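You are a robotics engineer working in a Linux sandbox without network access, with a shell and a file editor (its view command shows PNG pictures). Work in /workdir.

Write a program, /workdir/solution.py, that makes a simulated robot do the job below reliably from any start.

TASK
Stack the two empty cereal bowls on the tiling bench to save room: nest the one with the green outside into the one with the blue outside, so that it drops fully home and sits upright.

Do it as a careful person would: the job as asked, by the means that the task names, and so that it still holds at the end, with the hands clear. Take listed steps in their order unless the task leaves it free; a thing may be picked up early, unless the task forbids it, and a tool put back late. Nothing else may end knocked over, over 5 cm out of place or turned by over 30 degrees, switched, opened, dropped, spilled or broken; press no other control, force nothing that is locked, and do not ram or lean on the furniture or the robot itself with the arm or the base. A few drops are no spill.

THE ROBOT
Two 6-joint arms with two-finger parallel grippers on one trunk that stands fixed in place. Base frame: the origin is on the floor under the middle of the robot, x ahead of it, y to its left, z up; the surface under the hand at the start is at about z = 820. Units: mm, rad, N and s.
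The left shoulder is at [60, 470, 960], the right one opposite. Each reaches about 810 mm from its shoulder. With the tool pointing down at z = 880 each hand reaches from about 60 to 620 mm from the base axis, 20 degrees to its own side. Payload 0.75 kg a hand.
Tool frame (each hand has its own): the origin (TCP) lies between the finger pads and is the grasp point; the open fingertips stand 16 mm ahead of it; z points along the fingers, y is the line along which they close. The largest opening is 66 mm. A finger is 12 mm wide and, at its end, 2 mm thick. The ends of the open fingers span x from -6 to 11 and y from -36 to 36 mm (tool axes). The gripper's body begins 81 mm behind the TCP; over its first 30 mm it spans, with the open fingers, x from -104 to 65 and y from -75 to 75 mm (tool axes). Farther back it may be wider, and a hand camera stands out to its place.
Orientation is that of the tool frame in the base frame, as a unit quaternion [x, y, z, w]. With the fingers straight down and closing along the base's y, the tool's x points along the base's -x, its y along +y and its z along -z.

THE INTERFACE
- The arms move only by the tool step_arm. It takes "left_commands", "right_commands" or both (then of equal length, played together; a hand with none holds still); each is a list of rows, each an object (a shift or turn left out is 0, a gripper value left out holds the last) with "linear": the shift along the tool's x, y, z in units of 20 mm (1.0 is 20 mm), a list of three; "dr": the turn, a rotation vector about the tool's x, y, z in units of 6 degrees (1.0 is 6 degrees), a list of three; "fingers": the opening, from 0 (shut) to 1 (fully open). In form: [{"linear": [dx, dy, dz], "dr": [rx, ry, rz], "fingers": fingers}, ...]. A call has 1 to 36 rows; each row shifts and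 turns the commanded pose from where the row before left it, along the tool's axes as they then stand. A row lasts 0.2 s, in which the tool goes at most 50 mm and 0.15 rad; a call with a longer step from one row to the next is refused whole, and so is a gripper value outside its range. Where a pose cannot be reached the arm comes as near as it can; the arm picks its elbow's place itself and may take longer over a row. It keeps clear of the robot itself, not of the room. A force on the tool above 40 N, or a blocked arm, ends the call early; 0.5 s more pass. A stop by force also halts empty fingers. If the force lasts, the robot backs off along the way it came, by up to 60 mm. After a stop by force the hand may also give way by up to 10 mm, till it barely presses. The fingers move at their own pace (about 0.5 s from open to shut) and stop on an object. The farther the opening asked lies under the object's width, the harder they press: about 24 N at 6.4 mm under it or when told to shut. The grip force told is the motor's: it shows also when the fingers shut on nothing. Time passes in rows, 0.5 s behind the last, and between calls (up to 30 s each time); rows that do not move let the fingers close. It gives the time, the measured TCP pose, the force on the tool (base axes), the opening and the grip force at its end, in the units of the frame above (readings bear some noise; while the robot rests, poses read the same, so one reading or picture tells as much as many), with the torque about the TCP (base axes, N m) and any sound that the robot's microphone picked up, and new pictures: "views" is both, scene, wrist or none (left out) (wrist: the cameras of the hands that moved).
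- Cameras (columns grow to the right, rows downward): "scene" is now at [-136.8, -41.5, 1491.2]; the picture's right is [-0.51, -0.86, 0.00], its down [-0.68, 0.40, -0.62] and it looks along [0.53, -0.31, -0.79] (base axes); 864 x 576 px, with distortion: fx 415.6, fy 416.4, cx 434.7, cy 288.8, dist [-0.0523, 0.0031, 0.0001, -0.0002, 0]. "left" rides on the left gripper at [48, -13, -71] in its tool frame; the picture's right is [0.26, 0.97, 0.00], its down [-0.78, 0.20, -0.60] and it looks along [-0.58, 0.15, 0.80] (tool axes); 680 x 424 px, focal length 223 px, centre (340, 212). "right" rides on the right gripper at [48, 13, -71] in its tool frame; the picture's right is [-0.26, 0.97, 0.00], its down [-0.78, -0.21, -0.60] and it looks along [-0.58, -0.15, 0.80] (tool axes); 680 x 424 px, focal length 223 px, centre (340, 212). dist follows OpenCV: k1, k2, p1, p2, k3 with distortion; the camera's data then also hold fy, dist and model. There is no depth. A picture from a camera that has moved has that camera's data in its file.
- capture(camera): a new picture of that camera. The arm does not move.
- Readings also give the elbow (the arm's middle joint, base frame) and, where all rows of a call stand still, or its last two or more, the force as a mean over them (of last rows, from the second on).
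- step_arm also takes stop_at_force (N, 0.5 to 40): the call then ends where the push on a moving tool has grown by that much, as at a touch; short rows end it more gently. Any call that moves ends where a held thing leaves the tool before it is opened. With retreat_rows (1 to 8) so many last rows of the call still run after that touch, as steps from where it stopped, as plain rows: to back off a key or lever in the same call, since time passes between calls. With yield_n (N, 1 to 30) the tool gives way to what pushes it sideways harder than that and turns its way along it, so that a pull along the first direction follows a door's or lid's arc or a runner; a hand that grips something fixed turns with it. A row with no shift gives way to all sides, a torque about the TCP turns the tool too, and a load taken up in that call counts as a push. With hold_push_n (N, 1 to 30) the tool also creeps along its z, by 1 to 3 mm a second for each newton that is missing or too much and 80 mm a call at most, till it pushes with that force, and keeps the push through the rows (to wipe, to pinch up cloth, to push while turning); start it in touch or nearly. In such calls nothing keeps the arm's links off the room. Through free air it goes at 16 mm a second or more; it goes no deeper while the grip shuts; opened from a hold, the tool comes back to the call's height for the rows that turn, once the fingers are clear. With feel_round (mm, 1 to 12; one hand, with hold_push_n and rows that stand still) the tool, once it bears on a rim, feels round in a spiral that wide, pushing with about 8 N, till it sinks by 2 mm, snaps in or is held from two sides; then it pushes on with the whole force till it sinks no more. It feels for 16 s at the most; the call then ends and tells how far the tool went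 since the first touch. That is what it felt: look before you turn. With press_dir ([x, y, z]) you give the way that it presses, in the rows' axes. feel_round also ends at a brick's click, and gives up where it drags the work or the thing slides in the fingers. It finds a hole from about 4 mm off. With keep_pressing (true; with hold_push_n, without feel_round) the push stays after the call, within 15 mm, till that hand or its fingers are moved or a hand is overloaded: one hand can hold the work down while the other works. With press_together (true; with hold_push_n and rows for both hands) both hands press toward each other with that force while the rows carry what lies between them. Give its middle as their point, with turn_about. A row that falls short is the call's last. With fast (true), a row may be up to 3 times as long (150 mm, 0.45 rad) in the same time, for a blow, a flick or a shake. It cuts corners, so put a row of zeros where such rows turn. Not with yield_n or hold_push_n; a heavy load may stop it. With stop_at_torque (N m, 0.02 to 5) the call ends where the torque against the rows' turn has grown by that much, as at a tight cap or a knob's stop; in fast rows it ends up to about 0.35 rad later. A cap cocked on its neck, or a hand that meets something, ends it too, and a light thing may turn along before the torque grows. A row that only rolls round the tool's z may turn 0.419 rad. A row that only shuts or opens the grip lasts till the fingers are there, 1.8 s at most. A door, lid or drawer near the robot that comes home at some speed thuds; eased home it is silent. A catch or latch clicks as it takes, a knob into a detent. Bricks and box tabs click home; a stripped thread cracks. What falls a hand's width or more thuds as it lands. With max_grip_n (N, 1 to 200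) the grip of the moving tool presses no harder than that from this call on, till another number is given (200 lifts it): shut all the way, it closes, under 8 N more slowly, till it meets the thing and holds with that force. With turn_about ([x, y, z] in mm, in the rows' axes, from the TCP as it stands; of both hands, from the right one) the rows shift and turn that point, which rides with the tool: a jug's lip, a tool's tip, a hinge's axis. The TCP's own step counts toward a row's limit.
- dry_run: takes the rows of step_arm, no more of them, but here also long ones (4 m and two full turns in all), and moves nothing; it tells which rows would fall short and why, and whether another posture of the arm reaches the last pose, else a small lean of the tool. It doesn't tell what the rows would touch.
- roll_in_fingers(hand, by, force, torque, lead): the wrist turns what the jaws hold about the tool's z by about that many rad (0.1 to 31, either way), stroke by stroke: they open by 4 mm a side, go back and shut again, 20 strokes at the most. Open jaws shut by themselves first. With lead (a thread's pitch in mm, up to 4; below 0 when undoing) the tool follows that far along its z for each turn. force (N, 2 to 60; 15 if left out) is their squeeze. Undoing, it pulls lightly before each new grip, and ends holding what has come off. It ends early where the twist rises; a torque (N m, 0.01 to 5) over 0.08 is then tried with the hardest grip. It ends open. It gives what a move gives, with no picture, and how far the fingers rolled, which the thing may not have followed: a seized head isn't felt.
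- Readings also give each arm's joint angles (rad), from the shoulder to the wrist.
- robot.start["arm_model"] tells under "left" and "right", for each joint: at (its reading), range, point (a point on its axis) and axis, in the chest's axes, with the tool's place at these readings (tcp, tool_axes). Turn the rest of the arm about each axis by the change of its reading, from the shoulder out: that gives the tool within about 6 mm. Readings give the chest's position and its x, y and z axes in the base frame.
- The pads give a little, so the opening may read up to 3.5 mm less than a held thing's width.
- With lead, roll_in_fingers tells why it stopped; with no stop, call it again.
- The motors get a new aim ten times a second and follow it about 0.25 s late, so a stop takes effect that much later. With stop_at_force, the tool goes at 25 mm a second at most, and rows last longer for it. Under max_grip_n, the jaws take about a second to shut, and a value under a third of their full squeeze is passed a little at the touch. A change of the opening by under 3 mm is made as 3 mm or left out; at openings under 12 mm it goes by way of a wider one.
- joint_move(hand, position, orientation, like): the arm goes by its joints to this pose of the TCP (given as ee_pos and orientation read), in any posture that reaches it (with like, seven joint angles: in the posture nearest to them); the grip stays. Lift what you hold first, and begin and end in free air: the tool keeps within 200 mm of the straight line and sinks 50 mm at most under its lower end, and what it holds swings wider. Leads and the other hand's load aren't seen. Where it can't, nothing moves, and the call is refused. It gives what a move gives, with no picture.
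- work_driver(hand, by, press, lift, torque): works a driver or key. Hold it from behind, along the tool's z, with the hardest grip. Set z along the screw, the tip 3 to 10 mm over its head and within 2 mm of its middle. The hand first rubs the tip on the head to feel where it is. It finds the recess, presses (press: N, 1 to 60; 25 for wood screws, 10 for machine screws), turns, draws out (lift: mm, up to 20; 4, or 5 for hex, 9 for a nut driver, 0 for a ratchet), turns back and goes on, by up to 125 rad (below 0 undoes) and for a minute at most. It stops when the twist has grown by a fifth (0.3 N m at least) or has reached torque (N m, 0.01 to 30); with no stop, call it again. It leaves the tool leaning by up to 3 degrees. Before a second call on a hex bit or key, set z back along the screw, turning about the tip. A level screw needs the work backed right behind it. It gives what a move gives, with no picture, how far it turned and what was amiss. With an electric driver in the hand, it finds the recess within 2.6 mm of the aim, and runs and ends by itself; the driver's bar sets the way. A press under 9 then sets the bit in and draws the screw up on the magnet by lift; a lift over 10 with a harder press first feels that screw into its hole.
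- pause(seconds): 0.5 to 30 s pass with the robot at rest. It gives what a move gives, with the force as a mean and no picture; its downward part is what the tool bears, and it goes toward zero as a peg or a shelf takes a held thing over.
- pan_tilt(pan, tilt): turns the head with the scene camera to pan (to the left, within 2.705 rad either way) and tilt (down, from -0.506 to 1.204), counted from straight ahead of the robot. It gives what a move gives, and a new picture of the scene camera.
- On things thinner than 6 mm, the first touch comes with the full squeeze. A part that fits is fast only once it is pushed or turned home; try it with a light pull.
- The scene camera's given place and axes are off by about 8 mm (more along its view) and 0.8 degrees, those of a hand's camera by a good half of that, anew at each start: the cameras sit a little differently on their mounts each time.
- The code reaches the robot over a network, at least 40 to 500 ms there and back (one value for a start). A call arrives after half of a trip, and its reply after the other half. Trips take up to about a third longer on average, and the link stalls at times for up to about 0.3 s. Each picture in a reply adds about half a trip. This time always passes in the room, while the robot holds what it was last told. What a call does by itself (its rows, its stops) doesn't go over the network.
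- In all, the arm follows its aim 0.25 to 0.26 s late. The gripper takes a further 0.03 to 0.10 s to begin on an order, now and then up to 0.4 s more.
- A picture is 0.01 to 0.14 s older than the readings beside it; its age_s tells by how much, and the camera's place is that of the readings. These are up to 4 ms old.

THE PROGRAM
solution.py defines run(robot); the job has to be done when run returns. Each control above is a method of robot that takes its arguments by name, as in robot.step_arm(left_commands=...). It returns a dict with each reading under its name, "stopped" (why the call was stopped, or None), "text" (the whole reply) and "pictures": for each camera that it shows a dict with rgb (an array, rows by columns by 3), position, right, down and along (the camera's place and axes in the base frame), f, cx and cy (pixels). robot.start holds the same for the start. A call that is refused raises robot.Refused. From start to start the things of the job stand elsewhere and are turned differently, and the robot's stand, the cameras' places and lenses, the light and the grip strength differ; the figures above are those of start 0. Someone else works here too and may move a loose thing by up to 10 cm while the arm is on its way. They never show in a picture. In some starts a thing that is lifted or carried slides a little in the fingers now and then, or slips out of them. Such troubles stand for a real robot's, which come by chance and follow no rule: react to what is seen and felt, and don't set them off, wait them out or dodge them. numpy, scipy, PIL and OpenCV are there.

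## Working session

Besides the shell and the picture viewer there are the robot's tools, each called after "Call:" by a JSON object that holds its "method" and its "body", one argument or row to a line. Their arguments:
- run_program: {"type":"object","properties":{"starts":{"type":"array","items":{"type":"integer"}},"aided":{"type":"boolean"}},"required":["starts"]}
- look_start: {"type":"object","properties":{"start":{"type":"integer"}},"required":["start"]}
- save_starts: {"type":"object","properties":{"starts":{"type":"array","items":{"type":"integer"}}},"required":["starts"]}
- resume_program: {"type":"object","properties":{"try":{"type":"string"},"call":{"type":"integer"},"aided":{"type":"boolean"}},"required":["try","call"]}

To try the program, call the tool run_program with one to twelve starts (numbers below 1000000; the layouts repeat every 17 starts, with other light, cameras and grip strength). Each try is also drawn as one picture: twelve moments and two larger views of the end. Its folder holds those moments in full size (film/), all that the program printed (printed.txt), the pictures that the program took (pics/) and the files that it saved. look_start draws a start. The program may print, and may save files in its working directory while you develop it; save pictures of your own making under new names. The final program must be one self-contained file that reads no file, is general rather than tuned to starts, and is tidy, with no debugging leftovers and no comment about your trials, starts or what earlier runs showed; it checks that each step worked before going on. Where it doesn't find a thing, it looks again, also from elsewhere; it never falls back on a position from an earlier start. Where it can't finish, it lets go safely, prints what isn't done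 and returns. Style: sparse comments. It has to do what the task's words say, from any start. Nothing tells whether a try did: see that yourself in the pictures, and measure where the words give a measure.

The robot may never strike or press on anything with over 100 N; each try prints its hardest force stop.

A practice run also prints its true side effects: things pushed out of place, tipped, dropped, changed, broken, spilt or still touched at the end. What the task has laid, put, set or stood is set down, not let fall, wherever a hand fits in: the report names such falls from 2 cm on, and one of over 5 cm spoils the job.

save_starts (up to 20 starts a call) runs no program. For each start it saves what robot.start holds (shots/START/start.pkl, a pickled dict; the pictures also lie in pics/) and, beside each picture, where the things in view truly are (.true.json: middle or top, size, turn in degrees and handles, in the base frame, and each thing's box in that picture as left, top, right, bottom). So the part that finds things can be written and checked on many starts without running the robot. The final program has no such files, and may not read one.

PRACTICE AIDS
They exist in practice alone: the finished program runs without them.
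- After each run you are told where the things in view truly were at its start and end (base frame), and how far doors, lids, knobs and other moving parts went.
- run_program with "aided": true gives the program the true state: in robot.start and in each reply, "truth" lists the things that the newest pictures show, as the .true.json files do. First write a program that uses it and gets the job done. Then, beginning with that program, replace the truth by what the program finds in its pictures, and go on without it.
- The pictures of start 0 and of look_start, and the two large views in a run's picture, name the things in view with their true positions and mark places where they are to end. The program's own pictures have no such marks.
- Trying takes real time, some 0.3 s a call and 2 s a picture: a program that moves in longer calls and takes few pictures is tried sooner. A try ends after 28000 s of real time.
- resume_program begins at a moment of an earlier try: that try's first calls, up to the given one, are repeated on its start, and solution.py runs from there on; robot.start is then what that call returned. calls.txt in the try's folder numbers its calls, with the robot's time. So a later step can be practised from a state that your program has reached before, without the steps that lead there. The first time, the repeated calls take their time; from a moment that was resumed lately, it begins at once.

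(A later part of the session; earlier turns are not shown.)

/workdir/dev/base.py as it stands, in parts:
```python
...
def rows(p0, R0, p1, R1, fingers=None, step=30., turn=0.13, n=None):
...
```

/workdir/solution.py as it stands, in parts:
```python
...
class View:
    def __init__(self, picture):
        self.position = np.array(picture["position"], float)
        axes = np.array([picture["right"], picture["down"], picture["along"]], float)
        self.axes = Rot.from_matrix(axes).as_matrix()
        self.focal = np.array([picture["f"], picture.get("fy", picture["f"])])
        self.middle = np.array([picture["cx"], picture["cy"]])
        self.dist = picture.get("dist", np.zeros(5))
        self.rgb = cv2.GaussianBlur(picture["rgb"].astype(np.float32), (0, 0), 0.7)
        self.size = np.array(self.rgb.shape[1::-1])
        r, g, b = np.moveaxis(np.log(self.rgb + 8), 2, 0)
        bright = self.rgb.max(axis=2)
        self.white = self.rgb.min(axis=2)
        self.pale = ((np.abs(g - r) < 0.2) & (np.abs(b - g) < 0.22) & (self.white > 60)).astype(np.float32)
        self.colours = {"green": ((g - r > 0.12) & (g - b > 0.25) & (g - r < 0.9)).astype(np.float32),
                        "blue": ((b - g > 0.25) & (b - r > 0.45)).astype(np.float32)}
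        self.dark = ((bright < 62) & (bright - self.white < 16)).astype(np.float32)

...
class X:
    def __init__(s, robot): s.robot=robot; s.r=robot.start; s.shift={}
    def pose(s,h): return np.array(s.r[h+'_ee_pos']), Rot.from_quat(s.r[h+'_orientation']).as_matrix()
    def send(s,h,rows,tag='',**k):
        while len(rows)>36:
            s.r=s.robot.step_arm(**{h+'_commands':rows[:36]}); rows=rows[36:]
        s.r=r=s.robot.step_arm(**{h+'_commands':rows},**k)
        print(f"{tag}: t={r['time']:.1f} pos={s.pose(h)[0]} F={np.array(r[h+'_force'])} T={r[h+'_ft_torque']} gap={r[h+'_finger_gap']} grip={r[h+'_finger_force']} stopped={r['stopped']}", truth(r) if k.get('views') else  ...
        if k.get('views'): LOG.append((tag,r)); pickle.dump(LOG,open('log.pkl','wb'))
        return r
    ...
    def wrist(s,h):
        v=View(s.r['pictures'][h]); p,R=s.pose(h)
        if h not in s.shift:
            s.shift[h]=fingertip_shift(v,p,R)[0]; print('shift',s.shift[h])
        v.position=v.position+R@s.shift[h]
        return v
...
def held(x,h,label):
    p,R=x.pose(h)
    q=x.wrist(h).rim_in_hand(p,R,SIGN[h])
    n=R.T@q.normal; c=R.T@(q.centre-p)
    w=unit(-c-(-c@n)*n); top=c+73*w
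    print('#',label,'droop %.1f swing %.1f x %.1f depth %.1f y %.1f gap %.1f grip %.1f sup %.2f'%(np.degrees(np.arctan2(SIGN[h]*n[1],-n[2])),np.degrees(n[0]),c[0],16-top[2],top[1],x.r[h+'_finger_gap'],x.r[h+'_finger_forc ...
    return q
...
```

```bash
cd /workdir; cat > dev/main.py <<'EOF'
"""Nest the green cereal bowl in the blue one.

Both bowls are found as rim circles. One hand pinches the green bowl's wall, measures how it hangs
in the fingers, and lowers it level into the blue one. Lengths are in mm.
"""
from dataclasses import dataclass

import cv2
import numpy as np
from scipy.ndimage import map_coordinates, maximum_filter
from scipy.optimize import least_squares
from scipy.spatial.transform import Rotation as Rot

UP = np.array([0.0, 0.0, 1.0])
DOWN = np.diag([-1.0, 1.0, -1.0])
SIGN = {"left": 1.0, "right": -1.0}
SHOULDER = {side: np.array([60.0, 470.0 * sign, 960.0]) for side, sign in SIGN.items()}
PARK = {side: np.array([290.0, 410.0 * sign, 1100.0]) for side, sign in SIGN.items()}
WRIST_REACH = 592.0
HAND_LENGTH = 200.0
FINGER_AHEAD = 16.0
FULL_GAP = 66.0
FINGER_OUTLINE = np.array([[14.8, 48.2, -14.0], [9.0, 33.3, 17.0], [-1.0, 33.0, 16.5], [-11.9, 35.9, -14.0]])

BENCH_Z = 820.0
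BOWL_HEIGHT = 68.0
RIM_Z = BENCH_Z + BOWL_HEIGHT
RIM_RADIUS = 73.0
WALL_LEAN = np.radians(18.0)
NEST_RISE = 18.0
GRIP_DEPTH = 19.0
LEAST_DEPTH = 12.0


def dbg(*a): print(*a)  # DEBUG


class Setback(Exception):
    """A step did not work out; the job goes on from a fresh look at the bench."""


def unit(v):
    return v / np.maximum(np.linalg.norm(v, axis=-1, keepdims=True), 1e-9)


def flat(v):
    return v * [1.0, 1.0, 0.0]


def degrees_between(a, b):
    return np.degrees(np.arccos(np.clip(a @ b, -1, 1)))


def ring(normal, count):
    normal = normal[..., None, :]
    a = unit(np.cross([0.0, 1.0, 0.0], normal))
    t = np.linspace(0, 2 * np.pi, count, endpoint=False)[:, None]
    return np.cos(t) * a + np.sin(t) * np.cross(normal, a)


def lattice(*steps):
    return np.stack(np.meshgrid(*steps, indexing="ij"), -1).astype(float)


def frame(normal, outward):
    outward = unit(outward - (outward @ normal) * normal)
    return np.stack([outward, np.cross(normal, outward), normal], 1)


@dataclass
class Rim:
    centre: np.ndarray
    normal: np.ndarray
    support: float = 0.0  # share of the circle that lies on an edge in the picture
    seen: float = 1.0  # share of the circle that the robot and the picture's border leave in view

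    def shifted(self, by):
        return Rim(self.centre + by, self.normal)

    def raised(self, height):
        return self.shifted(height * self.normal)

    def clear(self, least):
        return self.support >= max(least, 0.6 * self.seen)

    def __repr__(self):  # DEBUG
        return f"<{self.centre} n={np.degrees(self.normal[:2])} sup={self.support:.2f}/{self.seen:.2f}>"  # DEBUG


class View:
    def __init__(self, picture):
        self.position = np.array(picture["position"], float)
        self.axes = Rot.from_matrix([picture["right"], picture["down"], picture["along"]]).as_matrix()
        self.focal = np.array([picture["f"], picture.get("fy", picture["f"])])
        self.middle = np.array([picture["cx"], picture["cy"]])
        self.dist = picture.get("dist", np.zeros(5))
        rgb = cv2.GaussianBlur(picture["rgb"].astype(np.float32), (0, 0), 0.7)
        self.logs = np.log(rgb + 8)
        r, g, b = np.moveaxis(self.logs, 2, 0)
        self.bright, self.white = rgb.max(axis=2), rgb.min(axis=2)
        self.pale = np.float32((np.abs(g - r) < 0.2) & (np.abs(b - g) < 0.22) & (self.white > 60))
        self.dark = np.float32((self.bright < 62) & (self.bright - self.white < 16))
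        self.colours = {"green": np.float32((g - r > 0.12) & (g - r < 0.9) & (g - b > 0.25)),
                        "blue": np.float32((b - g > 0.25) & (b - r > 0.45))}

    def project(self, points):
        q = (points - self.position) @ self.axes.T
        xy = q[..., :2] / np.maximum(q[..., 2:], 1.0)
        r2 = np.minimum((xy ** 2).sum(-1, keepdims=True), 4.0)
        return xy * (1 + self.dist[0] * r2 + self.dist[1] * r2 ** 2) * self.focal + self.middle

    @staticmethod
    def sample(image, pixels, outside=0.0):
        return map_coordinates(image, [pixels[..., 1], pixels[..., 0]], order=1, cval=outside)

    def rim_score(self, centres, normals, band):
        spokes = ring(normals, 40)
        inner = self.project(centres[..., None, :] + (RIM_RADIUS - band) * spokes)
        outer = self.project(centres[..., None, :] + (RIM_RADIUS + band) * spokes)
        a, b = self.sample(self.white, inner), self.sample(self.white, outer)
        step = np.clip((a - b) / (a + b + 1) / 0.15, 0, 1)
        return (step * self.sample(self.pale, inner) * (1 - self.sample(self.dark, outer, 1.0))).mean(-1)

    def edges(self, rim, reach):
        """Where the white inside ends, searched across the projected circle."""
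        spokes = ring(rim.normal, 120)
        points = rim.centre + RIM_RADIUS * spokes
        pixels = self.project(points)
        along = unit(self.project(points + np.cross(rim.normal, spokes)) - pixels)
        out = np.stack([along[:, 1], -along[:, 0]], 1)
        out *= np.sign((out * (self.project(points + spokes) - pixels)).sum(1))[:, None]
        t = np.arange(-reach, reach + 0.01, 0.2)
        across = out[:, None]
        lines = pixels[:, None] + t[:, None] * across
        fall = self.sample(self.white, lines - 0.5 * across) - self.sample(self.white, lines + 0.5 * across)
        peak = (fall >= maximum_filter(fall, (1, 7))) & (fall > 6)
        peak &= self.sample(self.pale, lines - 2.5 * across) > 0.5
        peak &= self.sample(self.dark, lines + 3.0 * across, 1.0) < 0.5
        peak[:, [0, -1]] = False
        offset = t[(peak * np.minimum(fall, 30) * np.exp(-0.5 * (t / reach) ** 2)).argmax(1)]
        hidden = self.sample(self.dark, pixels + 3 * out, 1.0) + self.sample(self.dark, pixels - 3 * out, 1.0) > 0.5
        return peak.any(1), pixels + offset[:, None] * out, out, offset, hidden

    def refine(self, guess, height_sd, tilt_sd):
        rim = guess
        scale = self.focal[0] / np.linalg.norm(guess.centre - self.position)
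        for reach in (9, 6, 4, 2.5, 0, 0):
            reach = max(np.round(reach * scale), 2.0)
            found, targets, out, _, _ = self.edges(rim, reach)
            if found.sum() < 15:
                return Rim(guess.centre, guess.normal)

            def misfit(x):
                normal = unit(np.r_[x[3:], 1.0])
                pixels = self.project(x[:3] + RIM_RADIUS * ring(normal, 120))
                gaps = ((pixels - targets) * out).sum(1)[found]
                soft = 0.25 * reach
                gaps = np.sign(gaps) * soft * np.sqrt(np.log1p((gaps / soft) ** 2))
                return np.r_[gaps, (x[2] - guess.centre[2]) / height_sd, (normal - guess.normal)[:2] / tilt_sd]

            x = least_squares(misfit, np.r_[rim.centre, rim.normal[:2] / rim.normal[2]],
                              x_scale=[1, 1, 1, 0.015, 0.015], max_nfev=15).x
            rim = Rim(x[:3], unit(np.r_[x[3:], 1.0]))
        found, _, _, offset, hidden = self.edges(rim, 2.0)
        good = found & (np.abs(offset) < max(0.7, 0.6 * scale))
        return Rim(rim.centre, rim.normal, good.mean(), (good | ~hidden).mean())

    def colour(self, rim):
        """The colour just outside the white, on the side that faces the camera."""
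        spokes = ring(rim.normal, 90)
        facing = spokes[np.argsort(spokes @ (rim.centre - self.position))[:36]]
        pixels = self.project(rim.centre + (RIM_RADIUS + 1) * facing - np.array([1.0, 4.0, 7.0])[:, None, None] * rim.normal)
        share = {name: self.sample(mask, pixels).max(0).mean() for name, mask in self.colours.items()}
        name = max(share, key=share.get)
        return name if share[name] > 0.15 else None

    def best_rim(self, centres, normals, colour, band=6.0, height_sd=30.0, tilt_sd=0.2, count=4):
        """The best supported rim of that colour, starting from a lattice of guesses."""
        score = self.rim_score(centres, normals, band)
        peaks = np.flatnonzero((score >= maximum_filter(score, 5)) & (score > 0.1))
        centres, normals = centres.reshape(-1, 3), np.broadcast_to(normals, centres.shape).reshape(-1, 3)
        rims = [self.refine(Rim(centres[k], normals[k]), height_sd, tilt_sd)
                for k in peaks[np.argsort(-score.ravel()[peaks])[:count]]]
        rims = [rim for rim in rims if self.colour(rim) == colour]
        return max(rims, key=lambda rim: rim.support, default=Rim(centres[0], normals[0]))

    def rim_near(self, guess, colour, span, heights=(0,), **options):
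        steps = np.arange(-span, span + 1, 6)
        return self.best_rim(guess.centre + lattice(steps, steps, heights), guess.normal, colour, **options)

    def rim_in_fingers(self, tcp, axes, sign):
        grid = lattice(np.arange(4, 57, 4), np.arange(-24, 25, 6), np.arange(-20, 21, 5), np.arange(-18, 15, 4))
        turns = Rot.from_euler("xyz", grid.reshape(-1, 4)[:, :3] * [sign, 1, 1], degrees=True).as_matrix()
        turns = axes @ turns.reshape(*grid.shape[:-1], 3, 3)
        centres = tcp + grid[..., 3:] * axes[:, 2] + sign * RIM_RADIUS * turns[..., 1]
        return self.best_rim(centres, -turns[..., 2], "green", band=3.5, tilt_sd=0.3)

    def mount_error(self, tcp, axes):
        """How far a hand camera sits from its given place (tool axes), from the outline of the open fingers."""
        points, tangents = [], []
        for sign in (1, -1):
            corners = FINGER_OUTLINE * [1, sign, 1]
            for a, b in zip(corners, corners[1:]):
                points += [a + f * (b - a) for f in np.linspace(0.15, 0.85, 8)]
                tangents += [sign * unit(b - a)] * 8
        points = tcp + np.array(points) @ axes.T
        along = unit(self.project(points + np.array(tangents) @ axes.T) - self.project(points))
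        out = np.stack([-along[:, 1], along[:, 0]], 1)
        best = np.zeros(3)
        for step, count, gap in ((1.6, 11, 2.5), (0.5, 7, 1.2), (0.2, 5, 0.7)):
            shifts = best + step * lattice(*[np.arange(-count, count + 1)] * 3).reshape(-1, 3)
            pixels = self.project(points - (shifts @ axes.T)[:, None])
            rise = self.sample(self.bright, pixels + gap * out) - self.sample(self.bright, pixels - gap * out)
            k = np.sqrt(np.maximum(rise, 0)).mean(1).argmax()
            best = shifts[k]
        return best if (rise[k] > 10).mean() > 0.75 else None


def pinch(side, depth=GRIP_DEPTH):
    """The rim, in tool axes, of a bowl whose wall lies flat between the fingers."""
    axes = Rot.from_euler("x", SIGN[side] * WALL_LEAN).as_matrix()
    return Rim((FINGER_AHEAD - depth) * UP + SIGN[side] * RIM_RADIUS * axes[:, 1], -axes[:, 2])


def pinch_depth(held):
    return FINGER_AHEAD - (held.centre + RIM_RADIUS * frame(held.normal, -held.centre)[:, 0])[2]


def hand_pose(held, rim, outward):
    """The tool pose that puts the held rim (tool axes) on rim, with the hand on its outward side."""
    axes = frame(rim.normal, outward) @ frame(held.normal, -held.centre).T
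    return rim.centre - axes @ held.centre, axes


def backed_off(pose, distance):
    return pose[0] - distance * pose[1][:, 2], pose[1]


def toward_shoulder(side, centre):
    return unit(flat(SHOULDER[side] - centre))


def spare_reach(side, pose):
    return WRIST_REACH - np.linalg.norm(backed_off(pose, HAND_LENGTH)[0] - SHOULDER[side])


def spare_reach_over(side, centre, height):
    rim = Rim(flat(centre) + (RIM_Z + height) * UP, UP)
    return spare_reach(side, hand_pose(pinch(side), rim, toward_shoulder(side, centre)))


def rows_between(start, goal, step):
    (p0, r0), (p1, r1) = start, goal
    spin = Rot.from_matrix(r0.T @ r1).as_rotvec()
    count = int(max(1, np.ceil(np.linalg.norm(p1 - p0) / step), np.ceil(np.linalg.norm(spin) / min(0.14, step / 200))))
    axes = [r0 @ Rot.from_rotvec(spin * k / count).as_matrix() for k in range(count)]
    return [{"linear": (r.T @ (p1 - p0) / count / 20).tolist(), "dr": (np.degrees(spin) / count / 6).tolist()}
            for r in axes]


class Hand:
    def __init__(self, job, side):
        self.job, self.side = job, side
        self.mount = None
        self.held = None

    @property
    def pose(self):
        reply = self.job.reply
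        return np.array(reply[self.side + "_ee_pos"]), Rot.from_quat(reply[self.side + "_orientation"]).as_matrix()

    @property
    def gap(self):
        return self.job.reply[self.side + "_finger_gap"]

    @property
    def bowl(self):
        tcp, axes = self.pose
        return Rim(tcp + axes @ self.held.centre, axes @ self.held.normal)

    def send(self, rows, **options):
        for k in range(0, len(rows), 36):
            self.job.reply = self.job.robot.step_arm(**{self.side + "_commands": rows[k:k + 36]}, **options)
            if self.held is not None and self.gap < 1.2:
                self.held = None
                raise Setback("the green bowl slipped out of the fingers")
            if self.job.reply["stopped"]:
                return False
        return True

    def move(self, goal, step=35.0, within=None):
        """Go straight to goal; with within, make up for the soft joints until the tool is that near."""
        for _ in range(4 if within else 1):
            if not self.send(rows_between(self.pose, goal, step) + [{}]):
                raise Setback(f"the {self.side} arm was stopped: {self.job.reply['stopped']}")
            if within and np.linalg.norm(self.pose[0] - goal[0]) < within:
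                break

    def set_gap(self, gap):
        self.send([{"fingers": gap / FULL_GAP}, {}, {}])

    def park(self):
        tcp, axes = self.pose
        if np.linalg.norm(tcp - PARK[self.side]) < 30:
            return
        if tcp[2] < RIM_Z + 70:
            self.move(backed_off(self.pose, RIM_Z + 90 - tcp[2]), 20)
        outward = toward_shoulder(self.side, PARK[self.side])
        if degrees_between(axes[:, 0], DOWN[:, 0]) > 60:
            axes = hand_pose(pinch(self.side), Rim(UP, UP), outward)[1]
        self.move((PARK[self.side], axes), 40)

    def view(self):
        view = View(self.job.capture(self.side))
        tcp, axes = self.pose
        if self.mount is None:
            self.mount = view.mount_error(tcp, axes)
            dbg("mount", self.mount)  # DEBUG
        if self.mount is None:
            raise Setback("the fingertips were not found in the hand's picture")
        view.position = view.position + axes @ self.mount
        return view

    def approach(self, rim, colour, outward):
        """Bring the open fingers just over a bowl's wall; returns its rim as this arm's readings place it."""
        if self.gap < FULL_GAP - 3:
            self.set_gap(FULL_GAP)
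        back = 85.0
        for _ in range(4):
            grip = hand_pose(pinch(self.side), rim, outward)
            pose = backed_off(grip, back)
            pose = pose[0] + max(0.0, -spare_reach(self.side, pose)) * 1.1 * toward_shoulder(self.side, rim.centre), pose[1]
            self.move(pose, 40 if back > 50 else 20)
            found = self.view().rim_near(rim, colour, 48, (-18, -6, 6, 18))
            dbg("approach", colour, back, found)  # DEBUG
            if not found.clear(0.4):
                raise Setback(f"the {colour} bowl is not where it was")
            if back < 50 and np.linalg.norm(found.centre - rim.centre) < 15:
                return found
            rim, back = found, 36.0
        raise Setback(f"the {colour} bowl does not stay put")

    def grasp(self, rim, outward, depth=GRIP_DEPTH):
        for back in (7.0, 0.0, 0.0):
            grip = hand_pose(pinch(self.side, depth), rim, outward)
            self.move(backed_off(grip, back), 10, within=None if back else 1.8)
            found = self.view().rim_near(rim, "green", 12, tilt_sd=0.03)
            dbg("grasp", back, found)  # DEBUG
            if not found.clear(0.3) or np.linalg.norm(found.centre - rim.centre) > 12:
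                raise Setback("the green bowl moved as the hand came down")
            rim = found
            tcp, axes = self.pose
            miss = axes.T @ (hand_pose(pinch(self.side, depth), rim, outward)[0] - tcp)
            dbg("   miss", miss)  # DEBUG
            if np.all(np.abs(miss) < [4.0, 3.0, 1.5]):
                break
        self.send([{"fingers": 0.3}, {}, {"fingers": 0.0}, {}, {}])
        if not 1.2 < self.gap < 14:
            raise Setback("the fingers did not close on the bowl's wall")
        self.held = Rim(axes.T @ (rim.centre - tcp), axes.T @ rim.normal)
        return rim

    def measure_hold(self):
        """Update where the bowl sits in the fingers; returns whether the grip is still sound."""
        view = self.view()
        tcp, axes = self.pose
        rim = view.refine(self.bowl, 30.0, 0.3)
        if not rim.clear(0.3) or rim.support < 0.8 * rim.seen:
            rim = max(rim, view.rim_in_fingers(tcp, axes, SIGN[self.side]), key=lambda r: r.support)
        if not rim.clear(0.25):
            dbg("hold unseen", rim)  # DEBUG
            return False
        self.held = Rim(axes.T @ (rim.centre - tcp), axes.T @ rim.normal)
        dbg("hold", rim, "depth %.1f" % pinch_depth(self.held), "tilt in hand %.1f" % degrees_between(self.held.normal, pinch(self.side).normal))  # DEBUG
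        return pinch_depth(self.held) > LEAST_DEPTH and degrees_between(self.held.normal, pinch(self.side).normal) < 12

    def carry(self, rim, step=18.0, within=None):
        self.move(hand_pose(self.held, rim, toward_shoulder(self.side, rim.centre)), step, within)

    def release(self):
        self.held = None
        self.set_gap(max(14.0, self.gap + 8))
        self.move(backed_off(self.pose, 50), 8)

    def set_down(self, spot):
        self.carry(spot.raised(10), 10, within=4)
        self.measure_hold()
        self.carry(spot.raised(-1), 4, within=2.5)
        self.release()


class Job:
    def __init__(self, robot):
        self.robot, self.reply = robot, robot.start
        self.hands = {side: Hand(self, side) for side in SIGN}

    def capture(self, camera):
        reply = self.robot.capture(camera=camera)
        self.reply = {**self.reply, **reply}
        return reply["pictures"][camera]

    def survey(self):
        for hand in self.hands.values():
            hand.park()
        self.reply = self.robot.pan_tilt(pan=0.0, tilt=0.85)
        view = View(self.reply["pictures"]["scene"])
        bench = lattice(np.arange(200, 760, 6), np.arange(-520, 521, 6), [RIM_Z])
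        green, blue = (view.best_rim(bench, UP, colour) for colour in ("green", "blue"))
        dbg("survey", green, blue)  # DEBUG
        return green, blue

    def nest(self, hand, green, blue):
        side = hand.side
        seat = hand.approach(Rim(flat(blue.centre) + RIM_Z * UP, UP), "blue", toward_shoulder(side, blue.centre))
        hand.move(backed_off(hand.pose, 50))
        outward = toward_shoulder(side, green.centre)
        start = hand.grasp(hand.approach(Rim(flat(green.centre) + RIM_Z * UP, UP), "green", outward), outward)
        hand.carry(start.raised(40), 10)
        if not hand.measure_hold():
            hand.set_down(start)
            raise Setback("the green bowl slid in the fingers")
        way = flat(start.centre - seat.centre)
        hand.carry(seat.raised(45).shifted(180 * unit(way)))
        hand.measure_hold()
        self.debug_scene(hand, blue)  # DEBUG
        hand.carry(seat.raised(BOWL_HEIGHT + 18).shifted(125 * unit(way)), 12, within=8)
        hand.carry(seat.raised(BOWL_HEIGHT + 14), 15)
        hand.measure_hold()
        self.debug_scene(hand, blue)  # DEBUG
        for h in (40, 26, 22, 20, 18, 16, 14):
            hand.carry(seat.raised(h), 8 if h > 25 else 3, within=2.5 if h > 25 else None)
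            hand.measure_hold()
            dbg("   h", h, hand.bowl.centre - seat.centre)  # DEBUG
            if h in (40, 22): self.debug_scene(hand, blue)  # DEBUG
        hand.release()

    def debug_scene(self, hand, blue):  # DEBUG
        view = View(self.capture("scene"))  # DEBUG
        dbg("   scene blue", view.rim_near(blue, "blue", 120, height_sd=1.0, tilt_sd=0.005), "green", view.rim_near(hand.bowl, "green", 42, (-12, 0, 12)))  # DEBUG


def run(robot):
    robot = Logged(robot)  # DEBUG
    job = Job(robot)
    green, blue = job.survey()
    side = max(SIGN, key=lambda s: min(spare_reach_over(s, green.centre, 30), spare_reach_over(s, blue.centre, 80)))
    job.nest(job.hands[side], green, blue)
    job.survey()
EOF
cat > dev/logged.py <<'EOF'


import pickle
np.set_printoptions(precision=1, suppress=True, linewidth=200)
class Logged:
    def __init__(s, robot):
        s._r = robot; s.start = robot.start; s.Refused = robot.Refused; s._n = 0; s._log = []
    def __getattr__(s, name):
        f = getattr(s._r, name)
        def call(**k):
            r = f(**k); s._n += 1
            t = [(o['centre'], o.get('tilt')) for o in r.get('truth', []) if o.get('name') == 'cereal bowl' and 'centre' in o] if r.get('pictures') else ''
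            h = 'left' if 'left_commands' in k else 'right' if 'right_commands' in k else None
            if h: print(f"      [{s._n}] t={r['time']:.1f} {h[0]} n={len(k[h+'_commands'])} p={np.array(r[h+'_ee_pos'])} F={np.array(r[h+'_force'])} gap={r[h+'_finger_gap']} {r['stopped'] or ''}", [l for l in r['text'].split('\n') if 'sound' in l or 'hear' in l or 'short' in l] or '')
            else: print(f"      [{s._n}] {name} {k} {t}")
            if r.get('pictures'):
                pickle.dump((s._n, r), open('log.pkl', 'ab'))
            return r
        return call
EOF
cat dev/main.py dev/logged.py > solution.py
```

```text
(no output)
```

Call:
{"method": "run_program", "body": {
  "starts": [16],
  "aided": true
}}

```text
start 16: the program ran to its end; ended at 74 s after 54 calls; force stops 0; side effects: none; picture: runs/006_start16/film.png
truly, at the start (base frame, mm): cereal bowl middle [426.0, -173.0, 854.0], turned -65.0 degrees; cereal bowl top [406.0, 43.0, 828.0], turned -24.0 degrees; cereal bowl middle [406.0, 43.0, 854.0], turned -24.0 degrees; contour gauge finger 20 middle [694.0, 61.0, 830.0], slid to -0.0 (shut -36.0, open 36.0); contour gauge finger 19 middle [694.0, 68.0, 830.0], slid to -0.0 (shut -36.0, open 36.0); contour gauge finger 18 middle [695.0, 74.0, 830.0], slid to -0.0 (shut -36.0, open 36.0); contour gauge finger 17 middle [696.0, 80.0, 830.0], slid to -0.0 (shut -36.0, open 36.0); contour gauge finger 16 middle [696.0, 86.0, 830.0], slid to -0.0 (shut -36.0, open 36.0); contour gauge finger 15 middle [697.0, 92.0, 830.0], slid to -0.0 (shut -36.0, open 36.0); contour gauge finger 14 middle [698.0, 98.0, 830.0], slid to -0.0 (shut -36.0, open 36.0); contour gauge finger 13 middle [698.0, 105.0, 830.0], slid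 to -0.0 (shut -36.0, open 36.0); contour gauge finger 12 middle [699.0, 111.0, 830.0], slid to -0.0 (shut -36.0, open 36.0); contour gauge finger 11 middle [700.0, 117.0, 830.0], slid to -0.0 (shut -36.0, open 36.0); contour gauge middle [700.0, 120.0, 830.0], turned -96.0 degrees; grout sponge middle [670.0, -75.0, 840.0]; contour gauge finger 10 middle [700.0, 123.0, 830.0], slid to -0.0 (shut -36.0, open 36.0)
truly, at the end (base frame, mm): cereal bowl middle [397.0, 33.0, 882.0], turned -46.0 degrees; cereal bowl top [394.0, 26.0, 828.0], turned -25.0 degrees
truly, parts that move: contour gauge finger 20 slides from -36 (shut) to 36 (open) mm: -0 at the start, -0 to -0 on the way, -0 at the end; contour gauge finger 19 slides from -36 (shut) to 36 (open) mm: -0 at the start, -0 to -0 on the way, -0 at the end; contour gauge finger 18 slides from -36 (shut) to 36 (open) mm: -0 at the start, -0 to -0 on the way, -0 at the end; contour gauge finger 17 slides from -36 (shut) to 36 (open) mm: -0 at the start, -0 to -0 on the way, -0 at the end; contour gauge finger 16 slides from -36 (shut) to 36 (open) mm: -0 at the start, -0 to -0 on the way, -0 at the end; contour gauge finger 15 slides from -36 (shut) to 36 (open) mm: -0 at the start, -0 to -0 on the way, -0 at the end; contour gauge finger 14 slides from -36 (shut) to 36 (open) mm: -0 at the start, -0 to -0 on the way, -0 at the end; contour gauge finger 13 slides from -36 (shut) to 36 (open) mm: -0 at the start, -0 to -0 on the way, -0 at the end
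.00/1.00> green <[407.7  37.7 923.9] n=[-2.4 -0.5] sup=0.53/0.54>
      [36] t=51.1 r n=3 p=[364.6  -9.3 919.4] F=[6.8 9.2 0.4] gap=4.0  
      [37] t=52.4 r n=3 p=[362.9 -12.4 912.6] F=[ 2.7  5.4 -3. ] gap=4.0  
      [38] capture {'camera': 'right'} [([406.0, 44.0, 881.0], 1), ([406.0, 43.0, 854.0], 0)]
hold <[402.1  47.3 916.7] n=[-1.4  0.4] sup=0.65/0.68> depth 19.9 tilt in hand 2.3
   h 26 [-0.6 -0.2 27.2]
      [39] t=54.2 r n=3 p=[363.  -12.3 912.4] F=[0.  0.9 1.4] gap=4.0  
      [40] capture {'camera': 'right'} [([406.0, 44.0, 881.0], 1), ([406.0, 43.0, 854.0], 0)]
hold <[402.2  47.5 916.5] n=[-1.5  0.4] sup=0.64/0.67> depth 19.8 tilt in hand 2.2
   h 22 [-0.5 -0.  27. ]
      [41] capture {'camera': 'scene'} [([406.0, 44.0, 881.0], 1), ([406.0, 43.0, 854.0], 0)]
   scene blue <[284.6 -83.9 895.2] n=[-1.7 -0.2] sup=0.00/1.00> green <[407.6  37.1 917.1] n=[-2.9 -0.5] sup=0.55/0.56>
      [42] t=57.1 r n=4 p=[363.5 -11.5 911.2] F=[-2.2 -3.2  3.4] gap=4.0  
      [43] capture {'camera': 'right'} [([406.0, 45.0, 880.0], 1), ([406.0, 43.0, 854.0], 0)]
hold <[402.7  48.4 916. ] n=[-1.6  0.1] sup=0.65/0.68> depth 19.9 tilt in hand 2.3
   h 20 [-0.   0.9 26.5]
      [44] t=59.1 r n=4 p=[363.8 -11.3 910.2] F=[-10.9 -16.1   5.2] gap=4.0  
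      [45] capture {'camera': 'right'} [([407.0, 45.0, 879.0], 1), ([405.0, 42.0, 855.0], 1)]
hold <[403.4  48.4 915.4] n=[-1.9  0.2] sup=0.64/0.66> depth 20.3 tilt in hand 2.2
   h 18 [ 0.7  0.9 25.9]
      [46] t=61.2 r n=4 p=[364.4 -10.6 910.3] F=[ -9.1 -13.4  11.3] gap=4.0  
      [47] capture {'camera': 'right'} [([408.0, 45.0, 880.0], 2), ([406.0, 43.0, 855.0], 1)]
hold <[404.4  48.9 915.6] n=[-1.7 -0.2] sup=0.66/0.67> depth 20.1 tilt in hand 2.3
   h 16 [ 1.7  1.4 26.1]
      [48] t=63.4 r n=5 p=[365.5  -8.8 909.7] F=[ 3.   4.2 22.1] gap=4.0  
      [49] capture {'camera': 'right'} [([409.0, 48.0, 882.0], 4), ([406.0, 43.0, 854.0], 0)]
hold <[405.   50.4 917.6] n=[-2.7 -2.5] sup=0.67/0.68> depth 19.7 tilt in hand 2.4
   h 14 [ 2.3  2.9 28.1]
      [50] t=65.4 r n=3 p=[363.7 -11.  898.1] F=[-1.8 -2.6 10.8] gap=13.9  
      [51] t=67.7 r n=8 p=[353.3 -26.7 912.6] F=[ 8.2 13.  -4.1] gap=13.9  
      [52] t=69.5 r n=5 p=[341.6 -43.  972.9] F=[ 0.  -0.3 -9.4] gap=13.9  
      [53] t=72.5 r n=11 p=[ 288.6 -413.3 1103.3] F=[8.7 2.2 4. ] gap=13.9  
      [54] pan_tilt {'pan': 0.0, 'tilt': 0.85} [([397.0, 33.0, 882.0], 6)]
survey <[393.9  22.7 922.9] n=[-4.  -4.7] sup=0.91/0.93> <[ 200. -520.  888.] n=[0. 0.] sup=0.00/1.00>
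```

```bash
cd /workdir; cat $(ls -d runs/* | tail -1)/printed.txt | cut -c1-170
```

```text
      [1] t=2.7 l n=10 p=[ 292.8  409.2 1097.2] F=[10.4 -3.7  5.3] gap=65.9  
      [2] t=4.8 r n=7 p=[ 288.6 -409.5 1096.7] F=[10.2  3.5  7. ] gap=65.9  
      [3] pan_tilt {'pan': 0.0, 'tilt': 0.85} [([426.0, -173.0, 854.0], 0)]
survey <[ 425.8 -179.3  895. ] n=[-1.5  1. ] sup=0.98/1.00> <[404.6  36.1 895.2] n=[-1.7 -0.2] sup=0.96/0.97>
      [4] t=12.1 r n=20 p=[350.8 -47.4 970.9] F=[ -9.  -14.8  -3.4] gap=65.9  
      [5] capture {'camera': 'right'} [([426.0, -173.0, 854.0], 0), ([406.0, 43.0, 854.0], 0)]
mount [ 7.2 -0.5 -1.4]
approach blue 85.0 <[402.4  45.7 889.5] n=[-1.3  0.7] sup=0.88/0.92>
      [6] t=14.4 r n=4 p=[353.9 -23.4 919.6] F=[ -8.2 -13.2   0.1] gap=65.9  
      [7] capture {'camera': 'right'} [([426.0, -173.0, 854.0], 0), ([406.0, 43.0, 854.0], 0)]
approach blue 36.0 <[402.7  47.5 889.5] n=[-1.2  0.7] sup=0.81/0.89>
      [8] t=16.8 r n=3 p=[345.  -35.8 945.9] F=[ 0.7  0.2 -8. ] gap=65.9  
      [9] t=18.9 r n=7 p=[ 350.  -237.3  974.6] F=[10.8 10.   1.8] gap=65.9  
      [10] capture {'camera': 'right'} [([426.0, -173.0, 854.0], 0), ([406.0, 43.0, 854.0], 0)]
approach green 85.0 <[ 423.9 -170.3  889.2] n=[-0.5  1.1] sup=0.91/0.92>
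      [11] t=21.1 r n=4 p=[ 359.1 -221.9  931.8] F=[ 1.  -0.1  6.7] gap=65.9  
      [12] capture {'camera': 'right'} [([426.0, -173.0, 854.0], 0), ([406.0, 43.0, 854.0], 0)]
approach green 36.0 <[ 424.2 -168.3  889.1] n=[-0.4  1.3] sup=0.88/0.89>
      [13] t=23.5 r n=5 p=[ 366.2 -214.   892.8] F=[-0.5 -1.2  4.9] gap=65.9  
      [14] capture {'camera': 'right'} [([426.0, -173.0, 854.0], 0), ([406.0, 43.0, 854.0], 0)]
grasp 7.0 <[ 424.1 -167.1  888.7] n=[-0.3  1.2] sup=0.85/0.89>
   miss [-0.8 -0.4  6.7]
      [15] t=25.1 r n=2 p=[ 365.8 -213.9  884.2] F=[-5.8 -5.6  3.4] gap=65.9  
      [16] t=26.3 r n=2 p=[ 367.  -213.1  884.8] F=[-9.3 -9.   0.7] gap=65.9  
      [17] t=27.5 r n=2 p=[ 367.9 -212.   885.4] F=[-7.7 -6.4  0. ] gap=65.9  
      [18] capture {'camera': 'right'} [([426.0, -173.0, 854.0], 0), ([406.0, 43.0, 854.0], 0)]
grasp 0.0 <[ 424.3 -167.3  888.5] n=[-0.3  1.2] sup=0.85/0.88>
   miss [ 0.1 -0.2 -0.9]
      [19] t=30.2 r n=5 p=[ 368.5 -210.3  885.9] F=[-5.2 -2.8 -0.1] gap=4.0  
      [20] t=32.0 r n=5 p=[ 364.4 -214.5  908.1] F=[ -0.6   1.9 -12.8] gap=4.0  
      [21] capture {'camera': 'right'} [([423.0, -180.0, 873.0], 3), ([406.0, 43.0, 854.0], 0)]
hold <[ 423.4 -174.2  908.1] n=[3.  1.7] sup=0.68/0.70> depth 20.6 tilt in hand 2.1
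      [22] t=34.0 r n=4 p=[ 369.  -181.8  934.3] F=[ -2.3  -3.5 -10.9] gap=4.0  
      [23] capture {'camera': 'right'} [([424.0, -137.0, 904.0], 1), ([406.0, 43.0, 854.0], 0)]
hold <[ 420.9 -132.8  939.4] n=[-1.4  0.6] sup=0.68/0.68> depth 20.6 tilt in hand 2.1
      [24] capture {'camera': 'scene'} [([424.0, -137.0, 904.0], 1), ([406.0, 43.0, 854.0], 0)]
   scene blue <[404.7  36.2 894.8] n=[-1.6 -0.1] sup=0.98/1.00> green <[ 420.2 -143.4  946. ] n=[-2.7 -1.1] sup=0.59/0.59>
      [25] t=37.3 r n=7 p=[ 364.9 -130.6  980.9] F=[ -9.8 -12.5  -7.5] gap=4.0  
      [26] t=38.5 r n=2 p=[ 365.8 -127.9  971.6] F=[ -9.8 -11.5  -6.9] gap=4.0  
      [27] t=41.0 r n=9 p=[364.3 -13.7 965.7] F=[-10.9 -17.2  -5.4] gap=4.0  
      [28] capture {'camera': 'right'} [([407.0, 43.0, 933.0], 0), ([406.0, 43.0, 854.0], 0)]
hold <[403.9  46.2 969.2] n=[-1.2  1.5] sup=0.62/0.66> depth 20.4 tilt in hand 2.0
      [29] capture {'camera': 'scene'} [([407.0, 43.0, 933.0], 0), ([406.0, 43.0, 854.0], 0)]
   scene blue <[404.7  35.9 895. ] n=[-1.7 -0.1] sup=0.34/0.78> green <[402.6  36.  974.5] n=[-2.  -0.9] sup=0.54/0.54>
      [30] t=44.7 r n=7 p=[364.8  -7.1 931.8] F=[1.6 2.3 3. ] gap=4.0  
      [31] t=46.0 r n=3 p=[359.9 -11.1 918.7] F=[5.1 7.6 2.2] gap=4.0  
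      [32] t=47.2 r n=2 p=[360.5 -14.  917.8] F=[-3.5 -4.  -6.4] gap=4.0  
      [33] t=48.3 r n=2 p=[362.4 -12.6 920.8] F=[-5.5 -8.6 -8.1] gap=4.0  
      [34] capture {'camera': 'right'} [([405.0, 44.0, 888.0], 0), ([406.0, 43.0, 854.0], 0)]
hold <[402.2  47.5 924.3] n=[-0.8  1.2] sup=0.63/0.68> depth 20.2 tilt in hand 2.2
   h 40 [-0.5 -0.  34.8]
      [35] capture {'camera': 'scene'} [([405.0, 44.0, 889.0], 0), ([406.0, 43.0, 854.0], 0)]
   scene blue <[284.6 -83.9 895.2] n=[-1.7 -0.2] sup=0.00/1.00> green <[407.7  37.7 923.9] n=[-2.4 -0.5] sup=0.53/0.54>
      [36] t=51.1 r n=3 p=[364.6  -9.3 919.4] F=[6.8 9.2 0.4] gap=4.0  
      [37] t=52.4 r n=3 p=[362.9 -12.4 912.6] F=[ 2.7  5.4 -3. ] gap=4.0  
      [38] capture {'camera': 'right'} [([406.0, 44.0, 881.0], 1), ([406.0, 43.0, 854.0], 0)]
hold <[402.1  47.3 916.7] n=[-1.4  0.4] sup=0.65/0.68> depth 19.9 tilt in hand 2.3
   h 26 [-0.6 -0.2 27.2]
      [39] t=54.2 r n=3 p=[363.  -12.3 912.4] F=[0.  0.9 1.4] gap=4.0  
      [40] capture {'camera': 'right'} [([406.0, 44.0, 881.0], 1), ([406.0, 43.0, 854.0], 0)]
hold <[402.2  47.5 916.5] n=[-1.5  0.4] sup=0.64/0.67> depth 19.8 tilt in hand 2.2
   h 22 [-0.5 -0.  27. ]
      [41] capture {'camera': 'scene'} [([406.0, 44.0, 881.0], 1), ([406.0, 43.0, 854.0], 0)]
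   scene blue <[284.6 -83.9 895.2] n=[-1.7 -0.2] sup=0.00/1.00> green <[407.6  37.1 917.1] n=[-2.9 -0.5] sup=0.55/0.56>
      [42] t=57.1 r n=4 p=[363.5 -11.5 911.2] F=[-2.2 -3.2  3.4] gap=4.0  
      [43] capture {'camera': 'right'} [([406.0, 45.0, 880.0], 1), ([406.0, 43.0, 854.0], 0)]
hold <[402.7  48.4 916. ] n=[-1.6  0.1] sup=0.65/0.68> depth 19.9 tilt in hand 2.3
   h 20 [-0.   0.9 26.5]
      [44] t=59.1 r n=4 p=[363.8 -11.3 910.2] F=[-10.9 -16.1   5.2] gap=4.0  
      [45] capture {'camera': 'right'} [([407.0, 45.0, 879.0], 1), ([405.0, 42.0, 855.0], 1)]
hold <[403.4  48.4 915.4] n=[-1.9  0.2] sup=0.64/0.66> depth 20.3 tilt in hand 2.2
   h 18 [ 0.7  0.9 25.9]
      [46] t=61.2 r n=4 p=[364.4 -10.6 910.3] F=[ -9.1 -13.4  11.3] gap=4.0  
      [47] capture {'camera': 'right'} [([408.0, 45.0, 880.0], 2), ([406.0, 43.0, 855.0], 1)]
hold <[404.4  48.9 915.6] n=[-1.7 -0.2] sup=0.66/0.67> depth 20.1 tilt in hand 2.3
   h 16 [ 1.7  1.4 26.1]
      [48] t=63.4 r n=5 p=[365.5  -8.8 909.7] F=[ 3.   4.2 22.1] gap=4.0  
      [49] capture {'camera': 'right'} [([409.0, 48.0, 882.0], 4), ([406.0, 43.0, 854.0], 0)]
hold <[405.   50.4 917.6] n=[-2.7 -2.5] sup=0.67/0.68> depth 19.7 tilt in hand 2.4
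   h 14 [ 2.3  2.9 28.1]
      [50] t=65.4 r n=3 p=[363.7 -11.  898.1] F=[-1.8 -2.6 10.8] gap=13.9  
      [51] t=67.7 r n=8 p=[353.3 -26.7 912.6] F=[ 8.2 13.  -4.1] gap=13.9  
      [52] t=69.5 r n=5 p=[341.6 -43.  972.9] F=[ 0.  -0.3 -9.4] gap=13.9  
      [53] t=72.5 r n=11 p=[ 288.6 -413.3 1103.3] F=[8.7 2.2 4. ] gap=13.9  
      [54] pan_tilt {'pan': 0.0, 'tilt': 0.85} [([397.0, 33.0, 882.0], 6)]
survey <[393.9  22.7 922.9] n=[-4.  -4.7] sup=0.91/0.93> <[ 200. -520.  888.] n=[0. 0.] sup=0.00/1.00>
```

```bash
cd /workdir; ls runs/006_start16/film; cat > dev/mont.py <<'EOF'
import sys,pickle,cv2,numpy as np
def load(run):
    out={}
    with open(run+'/log.pkl','rb') as f:
        while True:
            try: n,r=pickle.load(f); out[n]=r
            except EOFError: return out
if __name__=='__main__':
    log=load(sys.argv[1]); ims=[]
    for k in sys.argv[2:]:
        for c,p in log[int(k)]['pictures'].items():
            im=cv2.resize(p['rgb'][140:352,260:600],None,fx=2,fy=2) if c=='scene' else p['rgb']
            im=im[...,::-1].copy(); cv2.putText(im,f'{k} {c}',(10,30),0,1,(0,0,255),2); ims.append(im)
    if len(ims)%2: ims.append(ims[0]*0)
    cv2.imwrite('viz/z.png',np.vstack([np.hstack(ims[j:j+2]) for j in range(0,len(ims),2)]))
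EOF
python3 dev/mont.py runs/006_start16 29 38 41 54
```

```text
00_0s.png
01_6s.png
02_19s.png
03_25s.png
04_35s.png
05_41s.png
06_47s.png
07_49s.png
08_55s.png
09_61s.png
10_74s.png
11_74s.png
```

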